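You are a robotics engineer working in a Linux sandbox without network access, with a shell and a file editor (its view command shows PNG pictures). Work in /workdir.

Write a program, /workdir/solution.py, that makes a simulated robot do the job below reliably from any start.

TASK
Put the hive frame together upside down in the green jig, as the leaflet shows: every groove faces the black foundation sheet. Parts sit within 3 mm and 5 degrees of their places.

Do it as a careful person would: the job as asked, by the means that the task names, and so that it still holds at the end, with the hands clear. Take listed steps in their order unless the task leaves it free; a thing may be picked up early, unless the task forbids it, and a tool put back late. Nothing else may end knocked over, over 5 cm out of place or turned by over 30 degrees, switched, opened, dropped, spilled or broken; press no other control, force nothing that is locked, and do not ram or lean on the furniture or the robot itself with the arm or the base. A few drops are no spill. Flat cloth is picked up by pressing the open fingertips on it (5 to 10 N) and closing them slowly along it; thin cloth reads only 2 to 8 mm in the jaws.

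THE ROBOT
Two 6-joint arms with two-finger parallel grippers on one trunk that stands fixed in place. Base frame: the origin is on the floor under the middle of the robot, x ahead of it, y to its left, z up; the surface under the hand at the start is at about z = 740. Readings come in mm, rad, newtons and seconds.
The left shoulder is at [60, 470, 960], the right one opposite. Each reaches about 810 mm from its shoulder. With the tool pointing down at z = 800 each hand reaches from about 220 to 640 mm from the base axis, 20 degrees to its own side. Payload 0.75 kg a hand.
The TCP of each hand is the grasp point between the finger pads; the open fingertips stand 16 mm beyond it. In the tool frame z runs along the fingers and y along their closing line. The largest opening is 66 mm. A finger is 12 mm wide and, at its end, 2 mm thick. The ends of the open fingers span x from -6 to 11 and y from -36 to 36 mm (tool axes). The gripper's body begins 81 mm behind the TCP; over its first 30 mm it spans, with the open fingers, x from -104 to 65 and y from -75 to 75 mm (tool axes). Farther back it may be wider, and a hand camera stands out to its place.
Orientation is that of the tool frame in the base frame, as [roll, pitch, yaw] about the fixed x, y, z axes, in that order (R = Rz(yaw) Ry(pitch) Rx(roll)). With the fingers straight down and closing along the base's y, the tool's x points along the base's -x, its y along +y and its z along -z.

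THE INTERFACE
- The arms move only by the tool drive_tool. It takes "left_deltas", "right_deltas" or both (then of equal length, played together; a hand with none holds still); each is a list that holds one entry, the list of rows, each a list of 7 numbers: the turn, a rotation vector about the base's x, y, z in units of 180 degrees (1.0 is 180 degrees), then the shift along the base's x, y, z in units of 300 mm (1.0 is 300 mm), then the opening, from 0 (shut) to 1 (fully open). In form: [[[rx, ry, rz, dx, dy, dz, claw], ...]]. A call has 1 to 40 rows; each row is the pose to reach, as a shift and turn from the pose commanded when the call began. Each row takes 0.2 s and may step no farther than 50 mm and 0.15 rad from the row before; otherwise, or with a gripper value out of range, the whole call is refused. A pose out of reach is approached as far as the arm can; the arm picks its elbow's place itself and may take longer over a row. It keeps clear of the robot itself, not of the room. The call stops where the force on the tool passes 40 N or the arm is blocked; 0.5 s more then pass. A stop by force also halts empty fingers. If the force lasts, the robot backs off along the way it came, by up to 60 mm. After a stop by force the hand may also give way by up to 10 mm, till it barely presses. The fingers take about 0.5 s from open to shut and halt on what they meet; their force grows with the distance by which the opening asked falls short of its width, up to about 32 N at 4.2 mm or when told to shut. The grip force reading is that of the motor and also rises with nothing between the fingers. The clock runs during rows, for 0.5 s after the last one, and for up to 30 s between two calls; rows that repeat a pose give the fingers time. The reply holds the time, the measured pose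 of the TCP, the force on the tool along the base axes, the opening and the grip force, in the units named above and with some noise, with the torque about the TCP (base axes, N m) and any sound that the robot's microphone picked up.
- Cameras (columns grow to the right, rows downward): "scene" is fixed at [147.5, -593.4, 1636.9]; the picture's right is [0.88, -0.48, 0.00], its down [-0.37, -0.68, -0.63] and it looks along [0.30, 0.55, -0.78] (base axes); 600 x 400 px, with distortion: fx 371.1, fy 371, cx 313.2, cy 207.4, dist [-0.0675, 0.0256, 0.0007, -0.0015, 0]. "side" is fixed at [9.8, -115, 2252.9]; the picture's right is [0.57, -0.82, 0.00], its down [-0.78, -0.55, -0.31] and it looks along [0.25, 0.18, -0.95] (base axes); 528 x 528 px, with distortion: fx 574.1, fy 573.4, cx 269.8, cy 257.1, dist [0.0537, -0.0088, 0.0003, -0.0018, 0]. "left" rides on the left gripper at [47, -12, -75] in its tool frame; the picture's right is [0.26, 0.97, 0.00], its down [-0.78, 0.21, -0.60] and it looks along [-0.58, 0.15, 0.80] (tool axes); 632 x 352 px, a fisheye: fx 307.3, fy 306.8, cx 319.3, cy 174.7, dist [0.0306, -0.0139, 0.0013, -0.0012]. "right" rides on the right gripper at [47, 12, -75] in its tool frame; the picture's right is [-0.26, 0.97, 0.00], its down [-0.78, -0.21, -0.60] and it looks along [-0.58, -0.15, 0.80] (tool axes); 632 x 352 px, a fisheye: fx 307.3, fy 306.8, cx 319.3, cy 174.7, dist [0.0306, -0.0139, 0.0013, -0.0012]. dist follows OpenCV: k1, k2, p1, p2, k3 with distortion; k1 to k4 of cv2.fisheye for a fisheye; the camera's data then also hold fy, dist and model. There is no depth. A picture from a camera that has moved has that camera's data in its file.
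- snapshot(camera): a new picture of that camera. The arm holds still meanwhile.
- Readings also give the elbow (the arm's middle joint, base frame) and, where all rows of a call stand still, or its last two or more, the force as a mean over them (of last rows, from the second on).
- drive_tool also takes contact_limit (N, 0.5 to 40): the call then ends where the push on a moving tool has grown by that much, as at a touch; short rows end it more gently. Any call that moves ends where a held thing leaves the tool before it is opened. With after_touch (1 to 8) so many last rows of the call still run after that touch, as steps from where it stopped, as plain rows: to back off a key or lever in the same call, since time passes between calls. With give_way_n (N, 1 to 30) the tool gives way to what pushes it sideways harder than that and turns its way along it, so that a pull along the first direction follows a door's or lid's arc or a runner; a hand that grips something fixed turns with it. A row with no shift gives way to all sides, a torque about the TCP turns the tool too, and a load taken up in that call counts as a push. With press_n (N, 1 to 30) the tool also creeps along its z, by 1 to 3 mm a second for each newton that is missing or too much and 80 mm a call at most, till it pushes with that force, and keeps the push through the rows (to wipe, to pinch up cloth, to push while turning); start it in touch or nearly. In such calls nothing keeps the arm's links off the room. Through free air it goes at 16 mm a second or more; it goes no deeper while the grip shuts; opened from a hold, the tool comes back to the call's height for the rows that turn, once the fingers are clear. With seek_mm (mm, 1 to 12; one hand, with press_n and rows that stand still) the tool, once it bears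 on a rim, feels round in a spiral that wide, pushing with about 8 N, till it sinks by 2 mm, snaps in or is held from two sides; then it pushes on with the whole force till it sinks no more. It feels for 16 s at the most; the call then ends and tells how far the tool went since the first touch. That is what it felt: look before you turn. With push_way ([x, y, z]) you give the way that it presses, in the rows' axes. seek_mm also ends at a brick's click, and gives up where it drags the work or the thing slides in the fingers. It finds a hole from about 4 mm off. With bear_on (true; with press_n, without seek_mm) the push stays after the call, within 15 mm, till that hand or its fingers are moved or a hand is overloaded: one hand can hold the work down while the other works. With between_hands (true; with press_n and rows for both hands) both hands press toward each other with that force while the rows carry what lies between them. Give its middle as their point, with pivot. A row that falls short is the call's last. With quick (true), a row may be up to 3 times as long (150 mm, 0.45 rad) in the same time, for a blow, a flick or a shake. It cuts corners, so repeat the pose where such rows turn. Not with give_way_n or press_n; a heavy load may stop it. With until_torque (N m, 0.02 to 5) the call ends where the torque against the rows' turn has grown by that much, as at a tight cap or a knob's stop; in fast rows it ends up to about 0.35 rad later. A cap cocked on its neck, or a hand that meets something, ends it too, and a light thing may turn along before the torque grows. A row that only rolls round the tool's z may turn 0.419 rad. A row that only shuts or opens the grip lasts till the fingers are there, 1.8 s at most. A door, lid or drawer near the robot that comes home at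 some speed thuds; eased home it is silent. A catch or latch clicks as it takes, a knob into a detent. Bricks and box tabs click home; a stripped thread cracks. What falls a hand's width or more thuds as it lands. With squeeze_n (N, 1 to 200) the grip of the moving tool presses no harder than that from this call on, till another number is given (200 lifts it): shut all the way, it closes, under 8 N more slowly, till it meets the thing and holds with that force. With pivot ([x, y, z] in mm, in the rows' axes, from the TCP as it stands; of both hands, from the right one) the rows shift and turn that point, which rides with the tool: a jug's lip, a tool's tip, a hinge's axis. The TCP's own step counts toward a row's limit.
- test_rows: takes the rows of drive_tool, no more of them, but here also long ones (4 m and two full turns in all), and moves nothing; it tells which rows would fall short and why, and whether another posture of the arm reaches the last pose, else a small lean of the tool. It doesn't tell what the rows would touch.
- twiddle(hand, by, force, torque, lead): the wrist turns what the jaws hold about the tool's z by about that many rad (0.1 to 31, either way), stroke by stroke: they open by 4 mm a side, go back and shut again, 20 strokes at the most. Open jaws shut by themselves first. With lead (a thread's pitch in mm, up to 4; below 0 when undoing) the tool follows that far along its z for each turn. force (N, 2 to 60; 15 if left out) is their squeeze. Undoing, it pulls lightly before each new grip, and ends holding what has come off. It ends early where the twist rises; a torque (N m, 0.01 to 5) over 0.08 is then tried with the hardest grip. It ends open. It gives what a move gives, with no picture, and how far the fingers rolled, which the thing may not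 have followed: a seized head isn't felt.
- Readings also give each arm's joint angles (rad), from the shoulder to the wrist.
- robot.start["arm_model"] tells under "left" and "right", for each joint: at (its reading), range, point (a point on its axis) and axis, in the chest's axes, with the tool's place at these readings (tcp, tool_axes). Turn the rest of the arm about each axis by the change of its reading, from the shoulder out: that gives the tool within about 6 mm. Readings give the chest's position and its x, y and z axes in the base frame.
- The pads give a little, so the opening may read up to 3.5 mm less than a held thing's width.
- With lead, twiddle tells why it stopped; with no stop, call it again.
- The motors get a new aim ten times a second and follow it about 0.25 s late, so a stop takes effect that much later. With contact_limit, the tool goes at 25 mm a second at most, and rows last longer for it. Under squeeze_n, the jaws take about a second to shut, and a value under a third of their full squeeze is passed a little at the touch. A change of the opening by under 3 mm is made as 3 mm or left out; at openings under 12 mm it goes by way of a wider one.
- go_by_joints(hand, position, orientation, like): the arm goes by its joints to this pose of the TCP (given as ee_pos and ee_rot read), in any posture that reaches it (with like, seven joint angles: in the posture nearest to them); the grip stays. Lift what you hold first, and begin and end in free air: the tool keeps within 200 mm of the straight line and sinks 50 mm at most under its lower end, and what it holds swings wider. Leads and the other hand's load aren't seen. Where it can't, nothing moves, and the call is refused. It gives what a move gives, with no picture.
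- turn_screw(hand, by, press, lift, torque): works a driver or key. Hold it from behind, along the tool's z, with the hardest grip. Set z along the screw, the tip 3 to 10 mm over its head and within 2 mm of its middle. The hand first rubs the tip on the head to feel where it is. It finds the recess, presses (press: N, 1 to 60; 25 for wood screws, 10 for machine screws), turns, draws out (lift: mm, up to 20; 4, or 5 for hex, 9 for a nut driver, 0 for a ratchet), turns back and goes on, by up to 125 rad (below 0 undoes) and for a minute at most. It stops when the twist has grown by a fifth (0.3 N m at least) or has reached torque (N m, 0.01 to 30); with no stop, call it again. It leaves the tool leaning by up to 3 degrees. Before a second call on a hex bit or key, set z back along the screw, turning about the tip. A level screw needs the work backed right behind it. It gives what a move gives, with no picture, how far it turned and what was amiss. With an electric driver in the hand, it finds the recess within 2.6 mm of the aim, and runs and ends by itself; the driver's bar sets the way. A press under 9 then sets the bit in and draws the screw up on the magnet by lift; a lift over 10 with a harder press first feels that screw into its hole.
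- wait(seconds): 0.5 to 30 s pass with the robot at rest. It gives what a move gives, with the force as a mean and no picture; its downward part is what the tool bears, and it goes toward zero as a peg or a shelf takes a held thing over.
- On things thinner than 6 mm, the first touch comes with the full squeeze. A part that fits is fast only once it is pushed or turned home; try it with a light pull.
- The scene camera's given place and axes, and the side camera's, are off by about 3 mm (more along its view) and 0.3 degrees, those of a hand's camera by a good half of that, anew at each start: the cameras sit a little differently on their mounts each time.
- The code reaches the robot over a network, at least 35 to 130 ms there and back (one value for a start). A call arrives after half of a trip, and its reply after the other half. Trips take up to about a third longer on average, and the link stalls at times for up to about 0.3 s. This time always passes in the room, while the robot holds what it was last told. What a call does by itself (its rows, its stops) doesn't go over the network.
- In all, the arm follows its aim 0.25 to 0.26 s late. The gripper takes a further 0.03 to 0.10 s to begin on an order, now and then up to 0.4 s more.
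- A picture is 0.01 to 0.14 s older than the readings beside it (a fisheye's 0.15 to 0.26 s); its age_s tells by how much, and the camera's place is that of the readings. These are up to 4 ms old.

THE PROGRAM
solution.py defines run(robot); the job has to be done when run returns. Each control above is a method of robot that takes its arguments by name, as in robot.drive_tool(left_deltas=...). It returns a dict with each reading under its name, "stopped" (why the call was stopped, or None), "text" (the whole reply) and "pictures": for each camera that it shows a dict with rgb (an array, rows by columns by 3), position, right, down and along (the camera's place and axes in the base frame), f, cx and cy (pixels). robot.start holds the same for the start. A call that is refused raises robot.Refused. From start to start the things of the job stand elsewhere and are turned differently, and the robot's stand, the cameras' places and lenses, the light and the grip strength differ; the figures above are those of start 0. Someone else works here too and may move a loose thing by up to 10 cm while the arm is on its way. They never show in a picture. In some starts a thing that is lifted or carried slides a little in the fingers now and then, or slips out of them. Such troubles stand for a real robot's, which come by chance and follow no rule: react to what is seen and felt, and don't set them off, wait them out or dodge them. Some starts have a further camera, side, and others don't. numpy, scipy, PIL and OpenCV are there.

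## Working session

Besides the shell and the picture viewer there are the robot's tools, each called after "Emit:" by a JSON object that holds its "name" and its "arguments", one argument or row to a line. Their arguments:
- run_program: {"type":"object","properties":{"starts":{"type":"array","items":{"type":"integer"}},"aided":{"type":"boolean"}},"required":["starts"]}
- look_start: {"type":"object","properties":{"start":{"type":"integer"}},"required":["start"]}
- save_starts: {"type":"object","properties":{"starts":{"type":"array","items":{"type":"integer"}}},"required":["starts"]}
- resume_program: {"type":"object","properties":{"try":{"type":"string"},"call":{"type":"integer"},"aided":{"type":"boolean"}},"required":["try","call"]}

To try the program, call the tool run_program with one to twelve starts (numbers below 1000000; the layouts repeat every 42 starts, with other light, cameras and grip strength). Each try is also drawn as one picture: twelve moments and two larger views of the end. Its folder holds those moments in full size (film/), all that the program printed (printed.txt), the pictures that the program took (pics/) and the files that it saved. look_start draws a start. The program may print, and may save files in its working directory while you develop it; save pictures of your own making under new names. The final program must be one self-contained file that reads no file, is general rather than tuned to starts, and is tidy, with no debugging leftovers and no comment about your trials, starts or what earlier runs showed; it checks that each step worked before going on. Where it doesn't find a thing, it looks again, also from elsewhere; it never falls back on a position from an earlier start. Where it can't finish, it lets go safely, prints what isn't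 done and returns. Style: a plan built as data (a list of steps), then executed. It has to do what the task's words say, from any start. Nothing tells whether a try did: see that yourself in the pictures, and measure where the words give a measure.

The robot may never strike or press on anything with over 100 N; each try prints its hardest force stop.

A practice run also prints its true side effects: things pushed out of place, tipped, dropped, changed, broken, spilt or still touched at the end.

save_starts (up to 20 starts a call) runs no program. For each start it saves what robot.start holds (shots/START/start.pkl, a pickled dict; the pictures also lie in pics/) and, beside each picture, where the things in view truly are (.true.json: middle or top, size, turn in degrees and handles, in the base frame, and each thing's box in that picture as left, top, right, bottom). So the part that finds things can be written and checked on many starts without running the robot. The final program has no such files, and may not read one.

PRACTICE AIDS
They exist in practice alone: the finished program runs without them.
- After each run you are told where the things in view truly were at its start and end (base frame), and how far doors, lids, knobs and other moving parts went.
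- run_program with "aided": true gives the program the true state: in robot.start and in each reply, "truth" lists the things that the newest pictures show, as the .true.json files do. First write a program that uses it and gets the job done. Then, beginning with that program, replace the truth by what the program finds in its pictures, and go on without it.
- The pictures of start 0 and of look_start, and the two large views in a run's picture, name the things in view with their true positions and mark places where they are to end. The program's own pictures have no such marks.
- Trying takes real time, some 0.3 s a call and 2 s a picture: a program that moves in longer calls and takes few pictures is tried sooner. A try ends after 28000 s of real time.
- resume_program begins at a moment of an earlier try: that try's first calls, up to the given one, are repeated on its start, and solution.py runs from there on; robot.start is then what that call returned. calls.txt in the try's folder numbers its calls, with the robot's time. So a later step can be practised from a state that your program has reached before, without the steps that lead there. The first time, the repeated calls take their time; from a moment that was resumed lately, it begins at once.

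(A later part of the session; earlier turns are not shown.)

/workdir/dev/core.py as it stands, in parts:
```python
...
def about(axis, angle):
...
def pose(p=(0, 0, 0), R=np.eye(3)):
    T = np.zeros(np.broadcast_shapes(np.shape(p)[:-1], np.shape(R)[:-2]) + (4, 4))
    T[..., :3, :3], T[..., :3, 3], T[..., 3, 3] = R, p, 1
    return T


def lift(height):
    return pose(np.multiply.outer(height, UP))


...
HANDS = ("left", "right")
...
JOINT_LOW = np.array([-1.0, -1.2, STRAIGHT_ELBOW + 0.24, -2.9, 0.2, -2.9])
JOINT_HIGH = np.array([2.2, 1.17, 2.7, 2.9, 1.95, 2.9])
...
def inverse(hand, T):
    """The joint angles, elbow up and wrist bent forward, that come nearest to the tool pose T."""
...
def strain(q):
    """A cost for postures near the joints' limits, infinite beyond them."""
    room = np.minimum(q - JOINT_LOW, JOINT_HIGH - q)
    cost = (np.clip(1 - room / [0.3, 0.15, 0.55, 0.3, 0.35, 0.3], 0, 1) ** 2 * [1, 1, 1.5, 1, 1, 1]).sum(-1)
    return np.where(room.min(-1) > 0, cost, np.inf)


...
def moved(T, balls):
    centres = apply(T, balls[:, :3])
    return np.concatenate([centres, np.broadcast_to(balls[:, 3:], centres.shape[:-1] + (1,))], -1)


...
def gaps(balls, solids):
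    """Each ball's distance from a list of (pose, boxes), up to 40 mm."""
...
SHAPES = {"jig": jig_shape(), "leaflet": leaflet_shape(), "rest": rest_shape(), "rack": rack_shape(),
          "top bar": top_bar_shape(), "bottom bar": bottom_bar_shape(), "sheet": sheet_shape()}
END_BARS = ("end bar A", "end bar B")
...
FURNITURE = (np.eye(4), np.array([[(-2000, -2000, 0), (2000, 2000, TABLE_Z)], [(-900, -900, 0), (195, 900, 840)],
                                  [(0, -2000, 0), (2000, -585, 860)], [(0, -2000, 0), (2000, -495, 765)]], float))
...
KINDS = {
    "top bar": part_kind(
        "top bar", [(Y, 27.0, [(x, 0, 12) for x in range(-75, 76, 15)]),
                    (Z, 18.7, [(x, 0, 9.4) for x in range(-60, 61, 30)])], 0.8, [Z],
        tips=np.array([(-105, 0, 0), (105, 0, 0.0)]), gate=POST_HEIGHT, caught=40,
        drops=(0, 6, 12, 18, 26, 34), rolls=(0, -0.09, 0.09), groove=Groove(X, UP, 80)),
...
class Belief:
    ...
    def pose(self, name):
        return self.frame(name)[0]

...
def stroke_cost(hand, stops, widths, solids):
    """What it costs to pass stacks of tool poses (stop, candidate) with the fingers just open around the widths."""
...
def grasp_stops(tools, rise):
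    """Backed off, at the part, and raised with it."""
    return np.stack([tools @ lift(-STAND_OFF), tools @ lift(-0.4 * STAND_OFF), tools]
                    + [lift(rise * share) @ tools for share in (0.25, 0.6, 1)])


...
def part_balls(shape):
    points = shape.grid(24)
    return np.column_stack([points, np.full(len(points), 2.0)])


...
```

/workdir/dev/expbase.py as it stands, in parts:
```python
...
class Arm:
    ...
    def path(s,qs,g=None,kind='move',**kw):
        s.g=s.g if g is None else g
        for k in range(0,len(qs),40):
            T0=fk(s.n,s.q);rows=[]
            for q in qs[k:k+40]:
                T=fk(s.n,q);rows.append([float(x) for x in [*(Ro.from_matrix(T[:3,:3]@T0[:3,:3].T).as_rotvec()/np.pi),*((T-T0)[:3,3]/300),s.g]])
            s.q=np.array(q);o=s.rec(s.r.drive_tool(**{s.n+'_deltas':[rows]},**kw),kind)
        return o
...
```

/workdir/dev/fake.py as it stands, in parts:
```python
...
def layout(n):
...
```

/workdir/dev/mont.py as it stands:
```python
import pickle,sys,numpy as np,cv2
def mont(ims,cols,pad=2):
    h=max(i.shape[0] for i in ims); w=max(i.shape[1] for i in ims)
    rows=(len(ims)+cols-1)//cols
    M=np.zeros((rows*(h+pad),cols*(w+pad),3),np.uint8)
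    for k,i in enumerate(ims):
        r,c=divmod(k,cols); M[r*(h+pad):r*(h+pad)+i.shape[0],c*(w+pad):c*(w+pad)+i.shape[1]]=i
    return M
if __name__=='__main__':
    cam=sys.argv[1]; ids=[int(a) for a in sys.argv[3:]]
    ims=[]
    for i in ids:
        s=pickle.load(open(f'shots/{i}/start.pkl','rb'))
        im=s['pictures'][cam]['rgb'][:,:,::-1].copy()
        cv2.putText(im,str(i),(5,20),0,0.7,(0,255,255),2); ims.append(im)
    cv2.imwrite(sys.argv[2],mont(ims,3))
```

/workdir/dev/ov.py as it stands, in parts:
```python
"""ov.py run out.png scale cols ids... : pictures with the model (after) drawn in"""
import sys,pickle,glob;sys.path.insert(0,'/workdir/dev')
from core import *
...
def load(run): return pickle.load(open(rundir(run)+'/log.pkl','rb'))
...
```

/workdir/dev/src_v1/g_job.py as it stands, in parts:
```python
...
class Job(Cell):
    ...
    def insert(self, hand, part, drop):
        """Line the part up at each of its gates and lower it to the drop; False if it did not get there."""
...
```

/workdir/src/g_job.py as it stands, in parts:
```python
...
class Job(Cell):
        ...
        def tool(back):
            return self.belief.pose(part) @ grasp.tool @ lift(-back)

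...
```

```bash
cd /workdir; cat > dev/p4.py <<'EOF'
import sys;sys.path.insert(0,'/workdir/dev')
from ov import *
np.set_printoptions(precision=2,suppress=True,linewidth=200)
L=load(sys.argv[1]);e=L[int(sys.argv[2])];part=sys.argv[3].replace('_',' ')
P={n:e['eye']@v[0] for n,v in e['before'].items()}
solids=[FURNITURE]+[(T,SHAPES[n].boxes) for n,T in P.items() if n!=part]
balls=moved(P[part],part_balls(SHAPES[part]))
rise=next((h for h in range(40, 170, 10) if gaps(moved(lift(h), balls), solids).min() > 14), 170);print('rise',rise)
g=KINDS[part].grasps
stops=grasp_stops(P[part]@g.tool,rise)
for h in HANDS:
    q=inverse(h,stops);st=strain(q);c=stroke_cost(h,stops,g.width,solids);print(h,'finite strain',np.isfinite(st).all(0).sum(),'finite cost',np.isfinite(c).sum(),c.min())
    room=np.minimum(q-JOINT_LOW,JOINT_HIGH-q).min(0)
    down=stops[2][:,Z,Z]<-0.3
    for k in np.argsort(-room.min(1)-9*down)[:6]: print('  ',g.tool[k,:3,3],stops[2,k,:3,2],g.width[k],'room',room[k],'c',c[k])
EOF
python3 dev/p4.py 18_4 -1 bottom_bar; sed -n '/put right top bar/,/seated/p' runs/018_start1/printed.txt | head -60 | sed -E 's/ +/ /g' | cut -c1-220; grep -n "top bar" runs/018_start1/printed.txt | head -20 | sed -E 's/ +/ /g' | cut -c1-220
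```

```text
rise 40
left finite strain 0 finite cost 0 inf
   [15.68 -0.    6.88] [-0.12  0.32 -0.94] 25.2 room [ 1.3  -0.21 -0.24  2.78  0.01  0.11] c inf
   [17.26 -0.   17.8 ] [-0.06  0.17 -0.98] 25.2 room [ 1.31 -0.19 -0.24  2.84  0.15  2.55] c inf
   [15. -0. 18.] [-0.  0. -1.] 25.2 room [ 1.33 -0.19 -0.24  2.9   0.3   2.54] c inf
   [15.35 -0.    6.97] [-0.06  0.17 -0.98] 25.2 room [ 1.31 -0.2  -0.24  2.84  0.16  0.11] c inf
   [15. -0.  7.] [-0.  0. -1.] 25.2 room [ 1.33 -0.2  -0.24  2.9   0.31  0.12] c inf
   [-41.    -0.    11.93] [-0.17  0.47 -0.86] 25.2 room [ 1.3  -0.22 -0.24  2.7  -0.14  0.14] c inf
right finite strain 100 finite cost 0 inf
   [75.35 -0.    6.97] [-0.06  0.17 -0.98] 25.2 room [ 1.25 -0.2  -0.24  2.72  0.28  1.4 ] c inf
   [-49.45  -0.    17.22] [ 0.11 -0.32 -0.94] 25.2 room [ 1.56 -0.2  -0.24  2.56  0.2   1.07] c inf
   [-51.5   -0.    16.26] [ 0.17 -0.47 -0.87] 25.2 room [ 1.5  -0.22 -0.24  2.4   0.16  1.04] c inf
   [75. -0.  7.] [-0.  0. -1.] 25.2 room [ 1.32 -0.19 -0.24  2.9   0.29  1.35] c inf
   [74.65 -0.    6.97] [ 0.06 -0.16 -0.99] 25.2 room [ 1.37 -0.2  -0.24  2.73  0.29  1.3 ] c inf
   [26.   -0.   11.93] [ 0.17 -0.47 -0.87] 25.2 room [ 1.55 -0.23 -0.24  2.39  0.22  1.49] c inf
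[ 82.2 c39] put right top bar Way(c=0.42 s=1 roll=0.00 drop=12)
[ 86.6 c41] #15 right jig: True n84 m0.62 f0.95 s1 moved [-0.7 0.1 0.7] 
[ 86.6 c41] #15 right top bar: True n41 m0.73 f0.74 s1 moved [ 0. -0.1 -0.9] g4.0
[ 86.6 c41] watch left top bar 0.5 4
[ 93.7 c43] #16 left jig: True n572 m0.87 f0.92 s2 moved [-0.1 0.2 -1.7] 
[ 93.7 c43] #16 left top bar: True n161 m0.88 f0.98 s15 moved [2.6 4.1 3.6] g5.0
[ 97.7 c45] #17 left jig: True n504 m0.93 f0.98 s2 moved [-0.2 -0.6 -1.1] 
[ 97.7 c45] #17 left top bar: True n184 m0.71 f1.00 s1 | n185 m0.79 f1.00 s0 moved [ 0.1 0.3 -0.1] g5.0
[ 104.2 c47] #18 left jig: True n124 m0.93 f0.97 s1 moved [-0.5 0.6 -0.6] 
[ 104.2 c47] #18 left top bar: True n129 m0.92 f1.00 s1 moved [ 0. 0.7 -0. ] g6.0
[ 109.1 c49] #19 left jig: True n294 m0.93 f0.99 s1 moved [-0.3 0.5 -0.1] 
[ 109.1 c49] #19 left top bar: True n140 m0.92 f0.98 s0 moved [ 0. 0.1 -0.1] g7.0
[ 109.1 c49] watch -> True (5.9s cpu)
[ 109.1 c49] lower right top bar Way(c=0.53 s=0 roll=0.00 drop=6)
[ 119.3 c54] creep right True q3 0.98 turn [ 0. -0.3 0. ] (0.7 0.9 20) (-0.7 0.2 14) (0.2 -0.7 8) (0.3 0.1 4) (-0.4 0.1 -1)
[ 119.3 c55] #20 left jig: True n196 m0.88 f0.97 s0 moved [ 0.1 0. -0. ] 
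[ 119.3 c55] #20 left top bar: True n128 m0.88 f0.99 s0 moved [ 0.1 -0.1 0.1] g8.0
[ 119.3 c56] #21 right jig: True n80 m0.68 f1.00 s1 moved [-0. -0.2 0.1] 
[ 119.3 c56] #21 right top bar: True n42 m0.00 f1.00 s0 | n41 m0.56 f1.00 s2 | n41 m0.29 f0.83 s3 | n42 m0.83 f0.98 s6 moved [ -4. -14.2 0.9] g9.0
[ 142.4 c66] creep right True q3 0.94 turn [0.1 0.1 0. ] (0.8 0.3 49) (-0.9 -1.4 41) (0.1 0.7 37) (0.4 2.2 34) (-0.5 0.3 29) (-0.3 0.8 23) (-0.6 0.4 18) (-1.2 1.1 11) (-1.2 0.3 5) (-0.6 0.8 0)
[ 142.4 c67] #22 right jig: True n44 m0.57 f0.82 s0 moved [ 0.1 -0.1 0.1] 
[ 142.4 c67] #22 right top bar: True n46 m0.61 f1.00 s6 | n45 m0.93 f1.00 s3 moved [1.5 6.1 1.8] g10.0
[ 142.4 c67] watch left top bar 1.0 2
[ 142.4 c68] #23 left jig: True n330 m0.92 f0.98 s0 moved [-0.1 0. 0. ] 
[ 142.4 c68] #23 left top bar: True n96 m0.95 f0.99 s9 moved [ 7.9 -5.8 1.2] g11.0
[ 142.4 c68] watch -> True (1.0s cpu)
[ 142.4 c68] height top bar
[ 142.4 c68] height -> 12.5 (0.0s cpu)
[ 142.4 c68] lower -> True (1.6s cpu)
[ 142.4 c68] height top bar
[ 142.4 c68] height -> 12.5 (0.0s cpu)
[ 142.4 c68] let_go right 27.2
[ 147.8 c71] #24 right jig: True n250 m0.62 f0.77 s1 moved [-0. 0.5 0.3] 
[ 147.8 c71] #24 right top bar: True n113 m0.75 f0.98 s2 moved [-0.7 0.7 -7.4] g12.0
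[ 147.8 c71] watch left top bar 0.5 3
[ 147.8 c72] #25 left jig: True n331 m0.94 f0.98 s0 moved [-0. 0. 0.] 
[ 147.8 c72] #25 left top bar: True n114 m0.76 f1.00 s4 moved [-0.3 0.6 0.1] g13.0
[ 151.6 c74] #26 left jig: True n500 m0.89 f0.98 s1 moved [-0.6 0.2 0.2] 
[ 151.6 c74] #26 left top bar: True n166 m0.84 f1.00 s2 moved [-0.2 -0.1 -0.1] g14.0
[ 155.6 c76] #27 left jig: True n342 m0.89 f0.96 s0 moved [-0.3 -0.1 -0. ] 
[ 155.6 c76] #27 left top bar: True n90 m0.66 f0.81 s0 | n69 m0.51 f0.86 s0 | n70 m0.91 f0.99 s3 moved [15.9 2.9 7.5] g15.0
[ 155.6 c76] watch -> True (2.3s cpu)
[ 155.6 c76] seated? top bar False [ 1. -16.9 6.1] 3.0 deg
[ 213.1 c97] put right top bar Way(c=0.60 s=0 roll=0.00 drop=12)
[ 213.1 c97] park left
[ 220.6 c100] #31 right jig: True n112 m0.95 f0.99 s1 moved [ 0.2 -0.1 0.1] 
[ 220.6 c100] #31 right top bar: True n45 m1.00 f1.00 s0 moved [-0. -0. -0.1] g19.0
[ 220.6 c100] watch left top bar 0.5 4
[ 226.3 c102] #32 left jig: True n349 m0.93 f0.98 s1 moved [-0.5 -0.6 -0.1] 
[ 226.3 c102] #32 left top bar: True n154 m0.82 f0.86 s3 moved [ 1.5 3.1 -0.7] g20.0
[ 231.2 c104] #33 left jig: True n495 m0.93 f0.99 s1 moved [ 0.3 -0.3 -0.1] 
[ 231.2 c104] #33 left top bar: True n146 m0.90 f0.97 s2 moved [ 0.3 -0.2 0.3] g21.0
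[ 238.3 c106] #34 left jig: True n326 m0.94 f0.99 s0 moved [-0.6 0. 0. ] 
[ 238.3 c106] #34 left top bar: True n112 m0.97 f1.00 s1 moved [ 0.2 -0.1 0.1] g22.0
[ 243.8 c108] #35 left jig: True n269 m0.93 f0.99 s1 moved [-0.5 -0.6 -0.3] 
[ 243.8 c108] #35 left top bar: True n164 m0.78 f0.81 s1 moved [ 0.1 -0.2 0. ] g23.0
[ 243.8 c108] watch -> True (5.8s cpu)
[ 243.8 c108] lower right top bar Way(c=0.45 s=0 roll=0.00 drop=6)
[ 256.8 c115] creep right True q3 0.96 turn [ 0.1 -0.1 -0.1] (-0.1 -1.5 16) (-0.7 -0.2 10) (-0.1 1.0 8) (0.9 -0.6 3) (0.5 -0.1 2) (1.7 0.7 2) (-1.6 -0.5 -4)
[ 256.8 c116] #36 left jig: True n180 m0.81 f0.98 s0 moved [-0.1 0.1 0.1] 
23:[ 41.3 c22] locate top bar
24:[ 41.3 c22] inspect right top bar
25:[ 50.1 c24] #12 right top bar: True n183 m0.95 f1.00 s0 moved [0.8 3.2 0.2] g1.0
29:[ 50.1 c24] choose_grasp top bar
31:[ 50.1 c24] close_in right top bar G(p=[16. -0. 14.] z=[-0.5 0. -0.9] x=[-0.9 0. 0.5] w=27.0 c=0.05)
33:[ 60.3 c26] #13 right top bar: True n134 m0.95 f1.00 s1 moved [-1.2 -0.8 -0. ] g2.0
37:[ 78.3 c36] grip right top bar 27.0
40:[ 82.2 c39] #14 right top bar: True n44 m0.73 f1.00 s6 moved [ 0.7 0.1 -3.2] g3.0
43:[ 82.2 c39] choose_hand_over right top bar 0.4
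45:[ 82.2 c39] put right top bar Way(c=0.42 s=1 roll=0.00 drop=12)
47:[ 86.6 c41] #15 right top bar: True n41 m0.73 f0.74 s1 moved [ 0. -0.1 -0.9] g4.0
48:[ 86.6 c41] watch left top bar 0.5 4
50:[ 93.7 c43] #16 left top bar: True n161 m0.88 f0.98 s15 moved [2.6 4.1 3.6] g5.0
52:[ 97.7 c45] #17 left top bar: True n184 m0.71 f1.00 s1 | n185 m0.79 f1.00 s0 moved [ 0.1 0.3 -0.1] g5.0
54:[ 104.2 c47] #18 left top bar: True n129 m0.92 f1.00 s1 moved [ 0. 0.7 -0. ] g6.0
56:[ 109.1 c49] #19 left top bar: True n140 m0.92 f0.98 s0 moved [ 0. 0.1 -0.1] g7.0
58:[ 109.1 c49] lower right top bar Way(c=0.53 s=0 roll=0.00 drop=6)
61:[ 119.3 c55] #20 left top bar: True n128 m0.88 f0.99 s0 moved [ 0.1 -0.1 0.1] g8.0
63:[ 119.3 c56] #21 right top bar: True n42 m0.00 f1.00 s0 | n41 m0.56 f1.00 s2 | n41 m0.29 f0.83 s3 | n42 m0.83 f0.98 s6 moved [ -4. -14.2 0.9] g9.0
66:[ 142.4 c67] #22 right top bar: True n46 m0.61 f1.00 s6 | n45 m0.93 f1.00 s3 moved [1.5 6.1 1.8] g10.0
```

```bash
cd /workdir; python3 dev/ov.py 18_1 view/a.png 1.4 2 15 21b 20 23b 22b 27b
```

```text
(no output)
```

View /workdir/view/a.png

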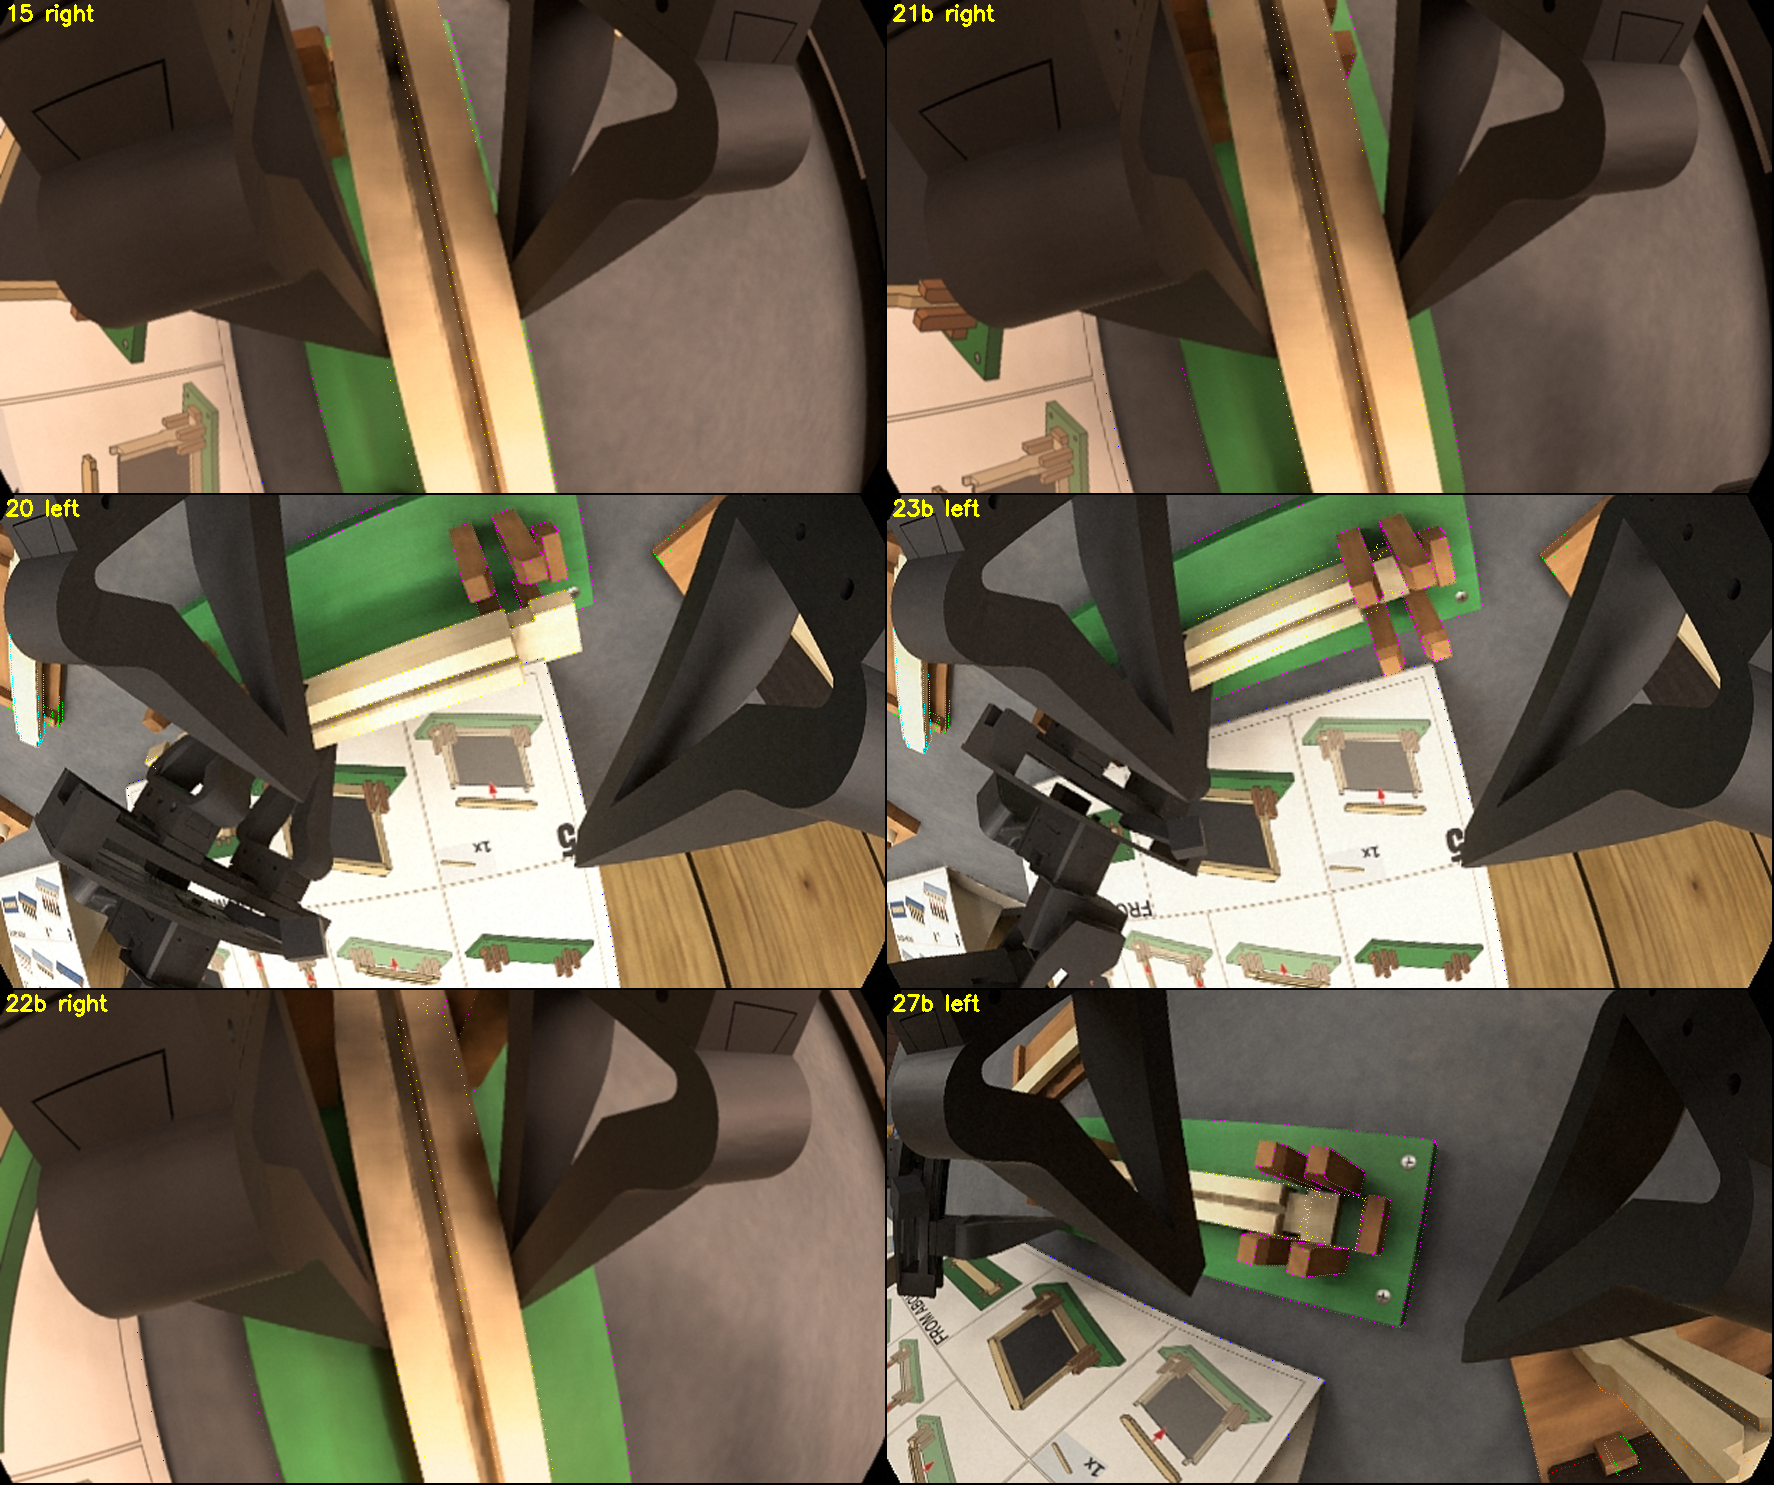

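```bash
cd /workdir; cat > dev/reach.py <<'EOF'
import sys;sys.path.insert(0,'/workdir/dev')
from fake import *
np.set_printoptions(precision=2,suppress=True,linewidth=200)
for n in range(32):
    P=layout(n);out=[]
    for part in ('top bar','bottom bar','end bar A','end bar B','sheet'):
        solids=[FURNITURE]+[(T,SHAPES[m].boxes) for m,T in P.items() if m!=part and not (m in END_BARS and part=='sheet') and not (m=='top bar' and part=='bottom bar')and not (m=='end bar A' and part=='end bar B')]
        g=KINDS[part].grasps;r=[]
        for sk in (0,.1,.2,.3) if 'end' not in part else (0,):
            c=np.inf
            for sg in {sk,-sk}:
                m=SHAPES[part].middle;R=pose(m)@pose(R=about(X,sg))@pose(-m)
                stops=grasp_stops(P[part]@R@g.tool,50)
                c=min(c,min((g.cost+stroke_cost(h,stops,g.width,solids)).min() for h in HANDS))
            r.append(f'{c:.1f}')
            if c<0.9: break
        out.append('/'.join(r))
    f=lambda T:f'({T[0,3]:.0f},{T[1,3]:.0f},{np.degrees(np.arctan2(T[1,0],T[0,0])):.0f})'
    print(n,'jig',f(P['jig']),'rest',f(P['rest']),'rack',f(P['rack']),out,flush=True)
EOF
OMP_NUM_THREADS=1 python3 dev/reach.py
```

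```text
0 jig (540,-24,90) rest (484,-326,-102) rack (554,243,-106) ['0.0', '0.2', '0.0', '0.0', '0.8']
1 jig (540,-70,90) rest (417,-301,-60) rack (572,242,-60) ['0.0', '0.2', '0.0', '0.0', '0.4']
2 jig (540,-64,90) rest (528,-335,-118) rack (445,254,-115) ['0.0', '0.2', '0.0', '0.0', '0.4']
3 jig (540,28,90) rest (560,-266,-125) rack (491,287,-80) ['0.0', '0.2', '0.0', '0.0', '0.4']
4 jig (590,134,90) rest (599,-207,-70) rack (456,368,-109) ['0.0', 'inf/inf/1.3/0.9', '0.0', '0.0', '0.4']
5 jig (590,-20,90) rest (473,-287,-92) rack (480,238,-60) ['0.0', '0.2', '0.0', '0.0', '0.4']
6 jig (540,-30,90) rest (431,-319,-67) rack (443,245,-63) ['0.0', '0.2', '0.0', '0.0', '0.4']
7 jig (540,88,90) rest (538,-264,-75) rack (527,356,-99) ['0.0', '0.2', '0.0', '0.0', '0.4']
8 jig (540,32,90) rest (425,-279,-95) rack (482,359,-81) ['0.0', '0.2', '0.0', '0.0', '0.4']
9 jig (540,-22,90) rest (499,-360,-100) rack (465,221,-117) ['0.0', '0.2', '0.0', '0.0', '0.4']
10 jig (540,-24,90) rest (472,-292,-85) rack (572,266,-104) ['0.0', '0.2', '0.0', '0.0', '1.3/0.5']
11 jig (540,80,90) rest (546,-219,-117) rack (593,372,-83) ['0.0', '0.2', '0.0', '0.0', '0.4']
12 jig (540,34,90) rest (623,-262,-91) rack (593,340,-111) ['0.0', 'inf/0.7', '0.0', '0.0', '1.3/0.4']
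13 jig (540,-70,90) rest (547,-345,-58) rack (532,198,-85) ['0.0', '0.2', '0.0', '0.0', '0.4']
14 jig (540,24,90) rest (535,-261,-112) rack (508,311,-61) ['0.0', '0.2', '0.0', '0.0', '0.4']
15 jig (540,28,90) rest (521,-288,-92) rack (544,321,-65) ['0.0', '0.2', '0.0', '0.0', '0.4']
16 jig (590,24,90) rest (599,-298,-122) rack (498,272,-127) ['0.0', '0.2', '0.0', '0.0', '0.4']
17 jig (540,30,90) rest (461,-295,-87) rack (490,366,-120) ['0.0', '0.2', '0.0', '0.0', '0.4']
18 jig (590,30,90) rest (503,-298,-74) rack (523,359,-94) ['0.0', '0.2', '0.0', '0.0', '0.4']
19 jig (590,-16,90) rest (513,-356,-59) rack (526,272,-89) ['0.0', '0.2', '0.0', '0.0', '0.4']
20 jig (590,-70,90) rest (600,-398,-69) rack (539,265,-88) ['0.0', '0.2', '0.0', '0.0', '0.4']
21 jig (540,24,90) rest (612,-316,-107) rack (483,310,-77) ['0.0', '0.2', '0.0', '0.0', '0.4']
22 jig (540,-22,90) rest (438,-320,-74) rack (501,292,-114) ['0.0', '0.2', '0.0', '0.0', '0.4']
23 jig (540,30,90) rest (599,-301,-82) rack (465,314,-101) ['0.0', '1.1/0.4', '0.0', '0.0', '0.4']
24 jig (540,124,90) rest (496,-172,-126) rack (457,457,-73) ['0.0', '0.2', '0.0', '0.0', '0.4']
25 jig (540,30,90) rest (440,-259,-74) rack (530,322,-69) ['0.0', '0.2', '0.0', '0.0', '0.4']
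26 jig (540,28,90) rest (476,-236,-82) rack (443,355,-114) ['0.0', '0.2', '0.0', '0.0', '0.4']
27 jig (540,28,90) rest (445,-284,-84) rack (487,341,-53) ['0.0', '0.2', '0.0', '0.0', '0.4']
28 jig (540,30,90) rest (482,-315,-115) rack (410,188,-97) ['0.0', '0.2', '0.0', '0.0', '0.4']
29 jig (540,-52,90) rest (631,-375,-125) rack (483,222,-76) ['0.0', '0.2', '0.0', '0.0', '0.4']
30 jig (540,80,90) rest (441,-154,-113) rack (557,364,-75) ['0.0', '0.2', '0.0', '0.0', '0.4']
31 jig (590,28,90) rest (518,-229,-70) rack (519,301,-126) ['0.0', '0.2', '0.0', '0.0', '0.4']
```

```bash
cd /workdir; ls; ls dev src runs | head -100; wc -l src/*
```

```text
build.sh
dev
pics
runs
shots
solution.py
src
start0
view
dev:
b1.pkl
b1.py
brief.sh
bundle.py
colstat.py
core.py
dry.py
exp1.py
exp10.py
exp11.py
exp3.py
exp4.py
exp5.py
exp6.py
exp7.py
exp8.py
exp9.py
expbase.py
f1.py
f10.py
f2.py
f3.py
f4.py
f5.py
f6.py
f7.py
f8.py
f9.py
fake.py
g1.py
hooks.py
j1.py
j2.py
j3.py
j4.py
j5.py
j6.py
jigdist.py
jigs.pkl
jrows.pkl
k1.py
kin.py
last_exp_solution.py
lf.py
mask0.pkl
mk11.py
mkmask.py
models.py
mont.py
ov.py
p4.py
plot.py
r1.py
reach.py
refit.py
resid.py
servo.py
showlog.py
src_v1
src_v2
sub.py
summ.py
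t.py
t2.py
vis.py
wh.py

runs:
004_start3
005_start0
006_start0
007_start0
008_start0
009_start0
010_start0
011_start0
012_start0
013_start0
014_start0
015_start0
015_start5
015_start7
016_start0
017_start0
017_start7
018_start1
018_start2
018_start3
018_start4
018_start5
018_start7

src:
a_geometry.py
b_shapes.py
c_vision.py
d_belief.py
e_plan.py
f_robot.py
  238 src/a_geometry.py
  258 src/b_shapes.py
  364 src/c_vision.py
  111 src/d_belief.py
  218 src/e_plan.py
  363 src/f_robot.py
  449 src/g_job.py
 2001 total
```

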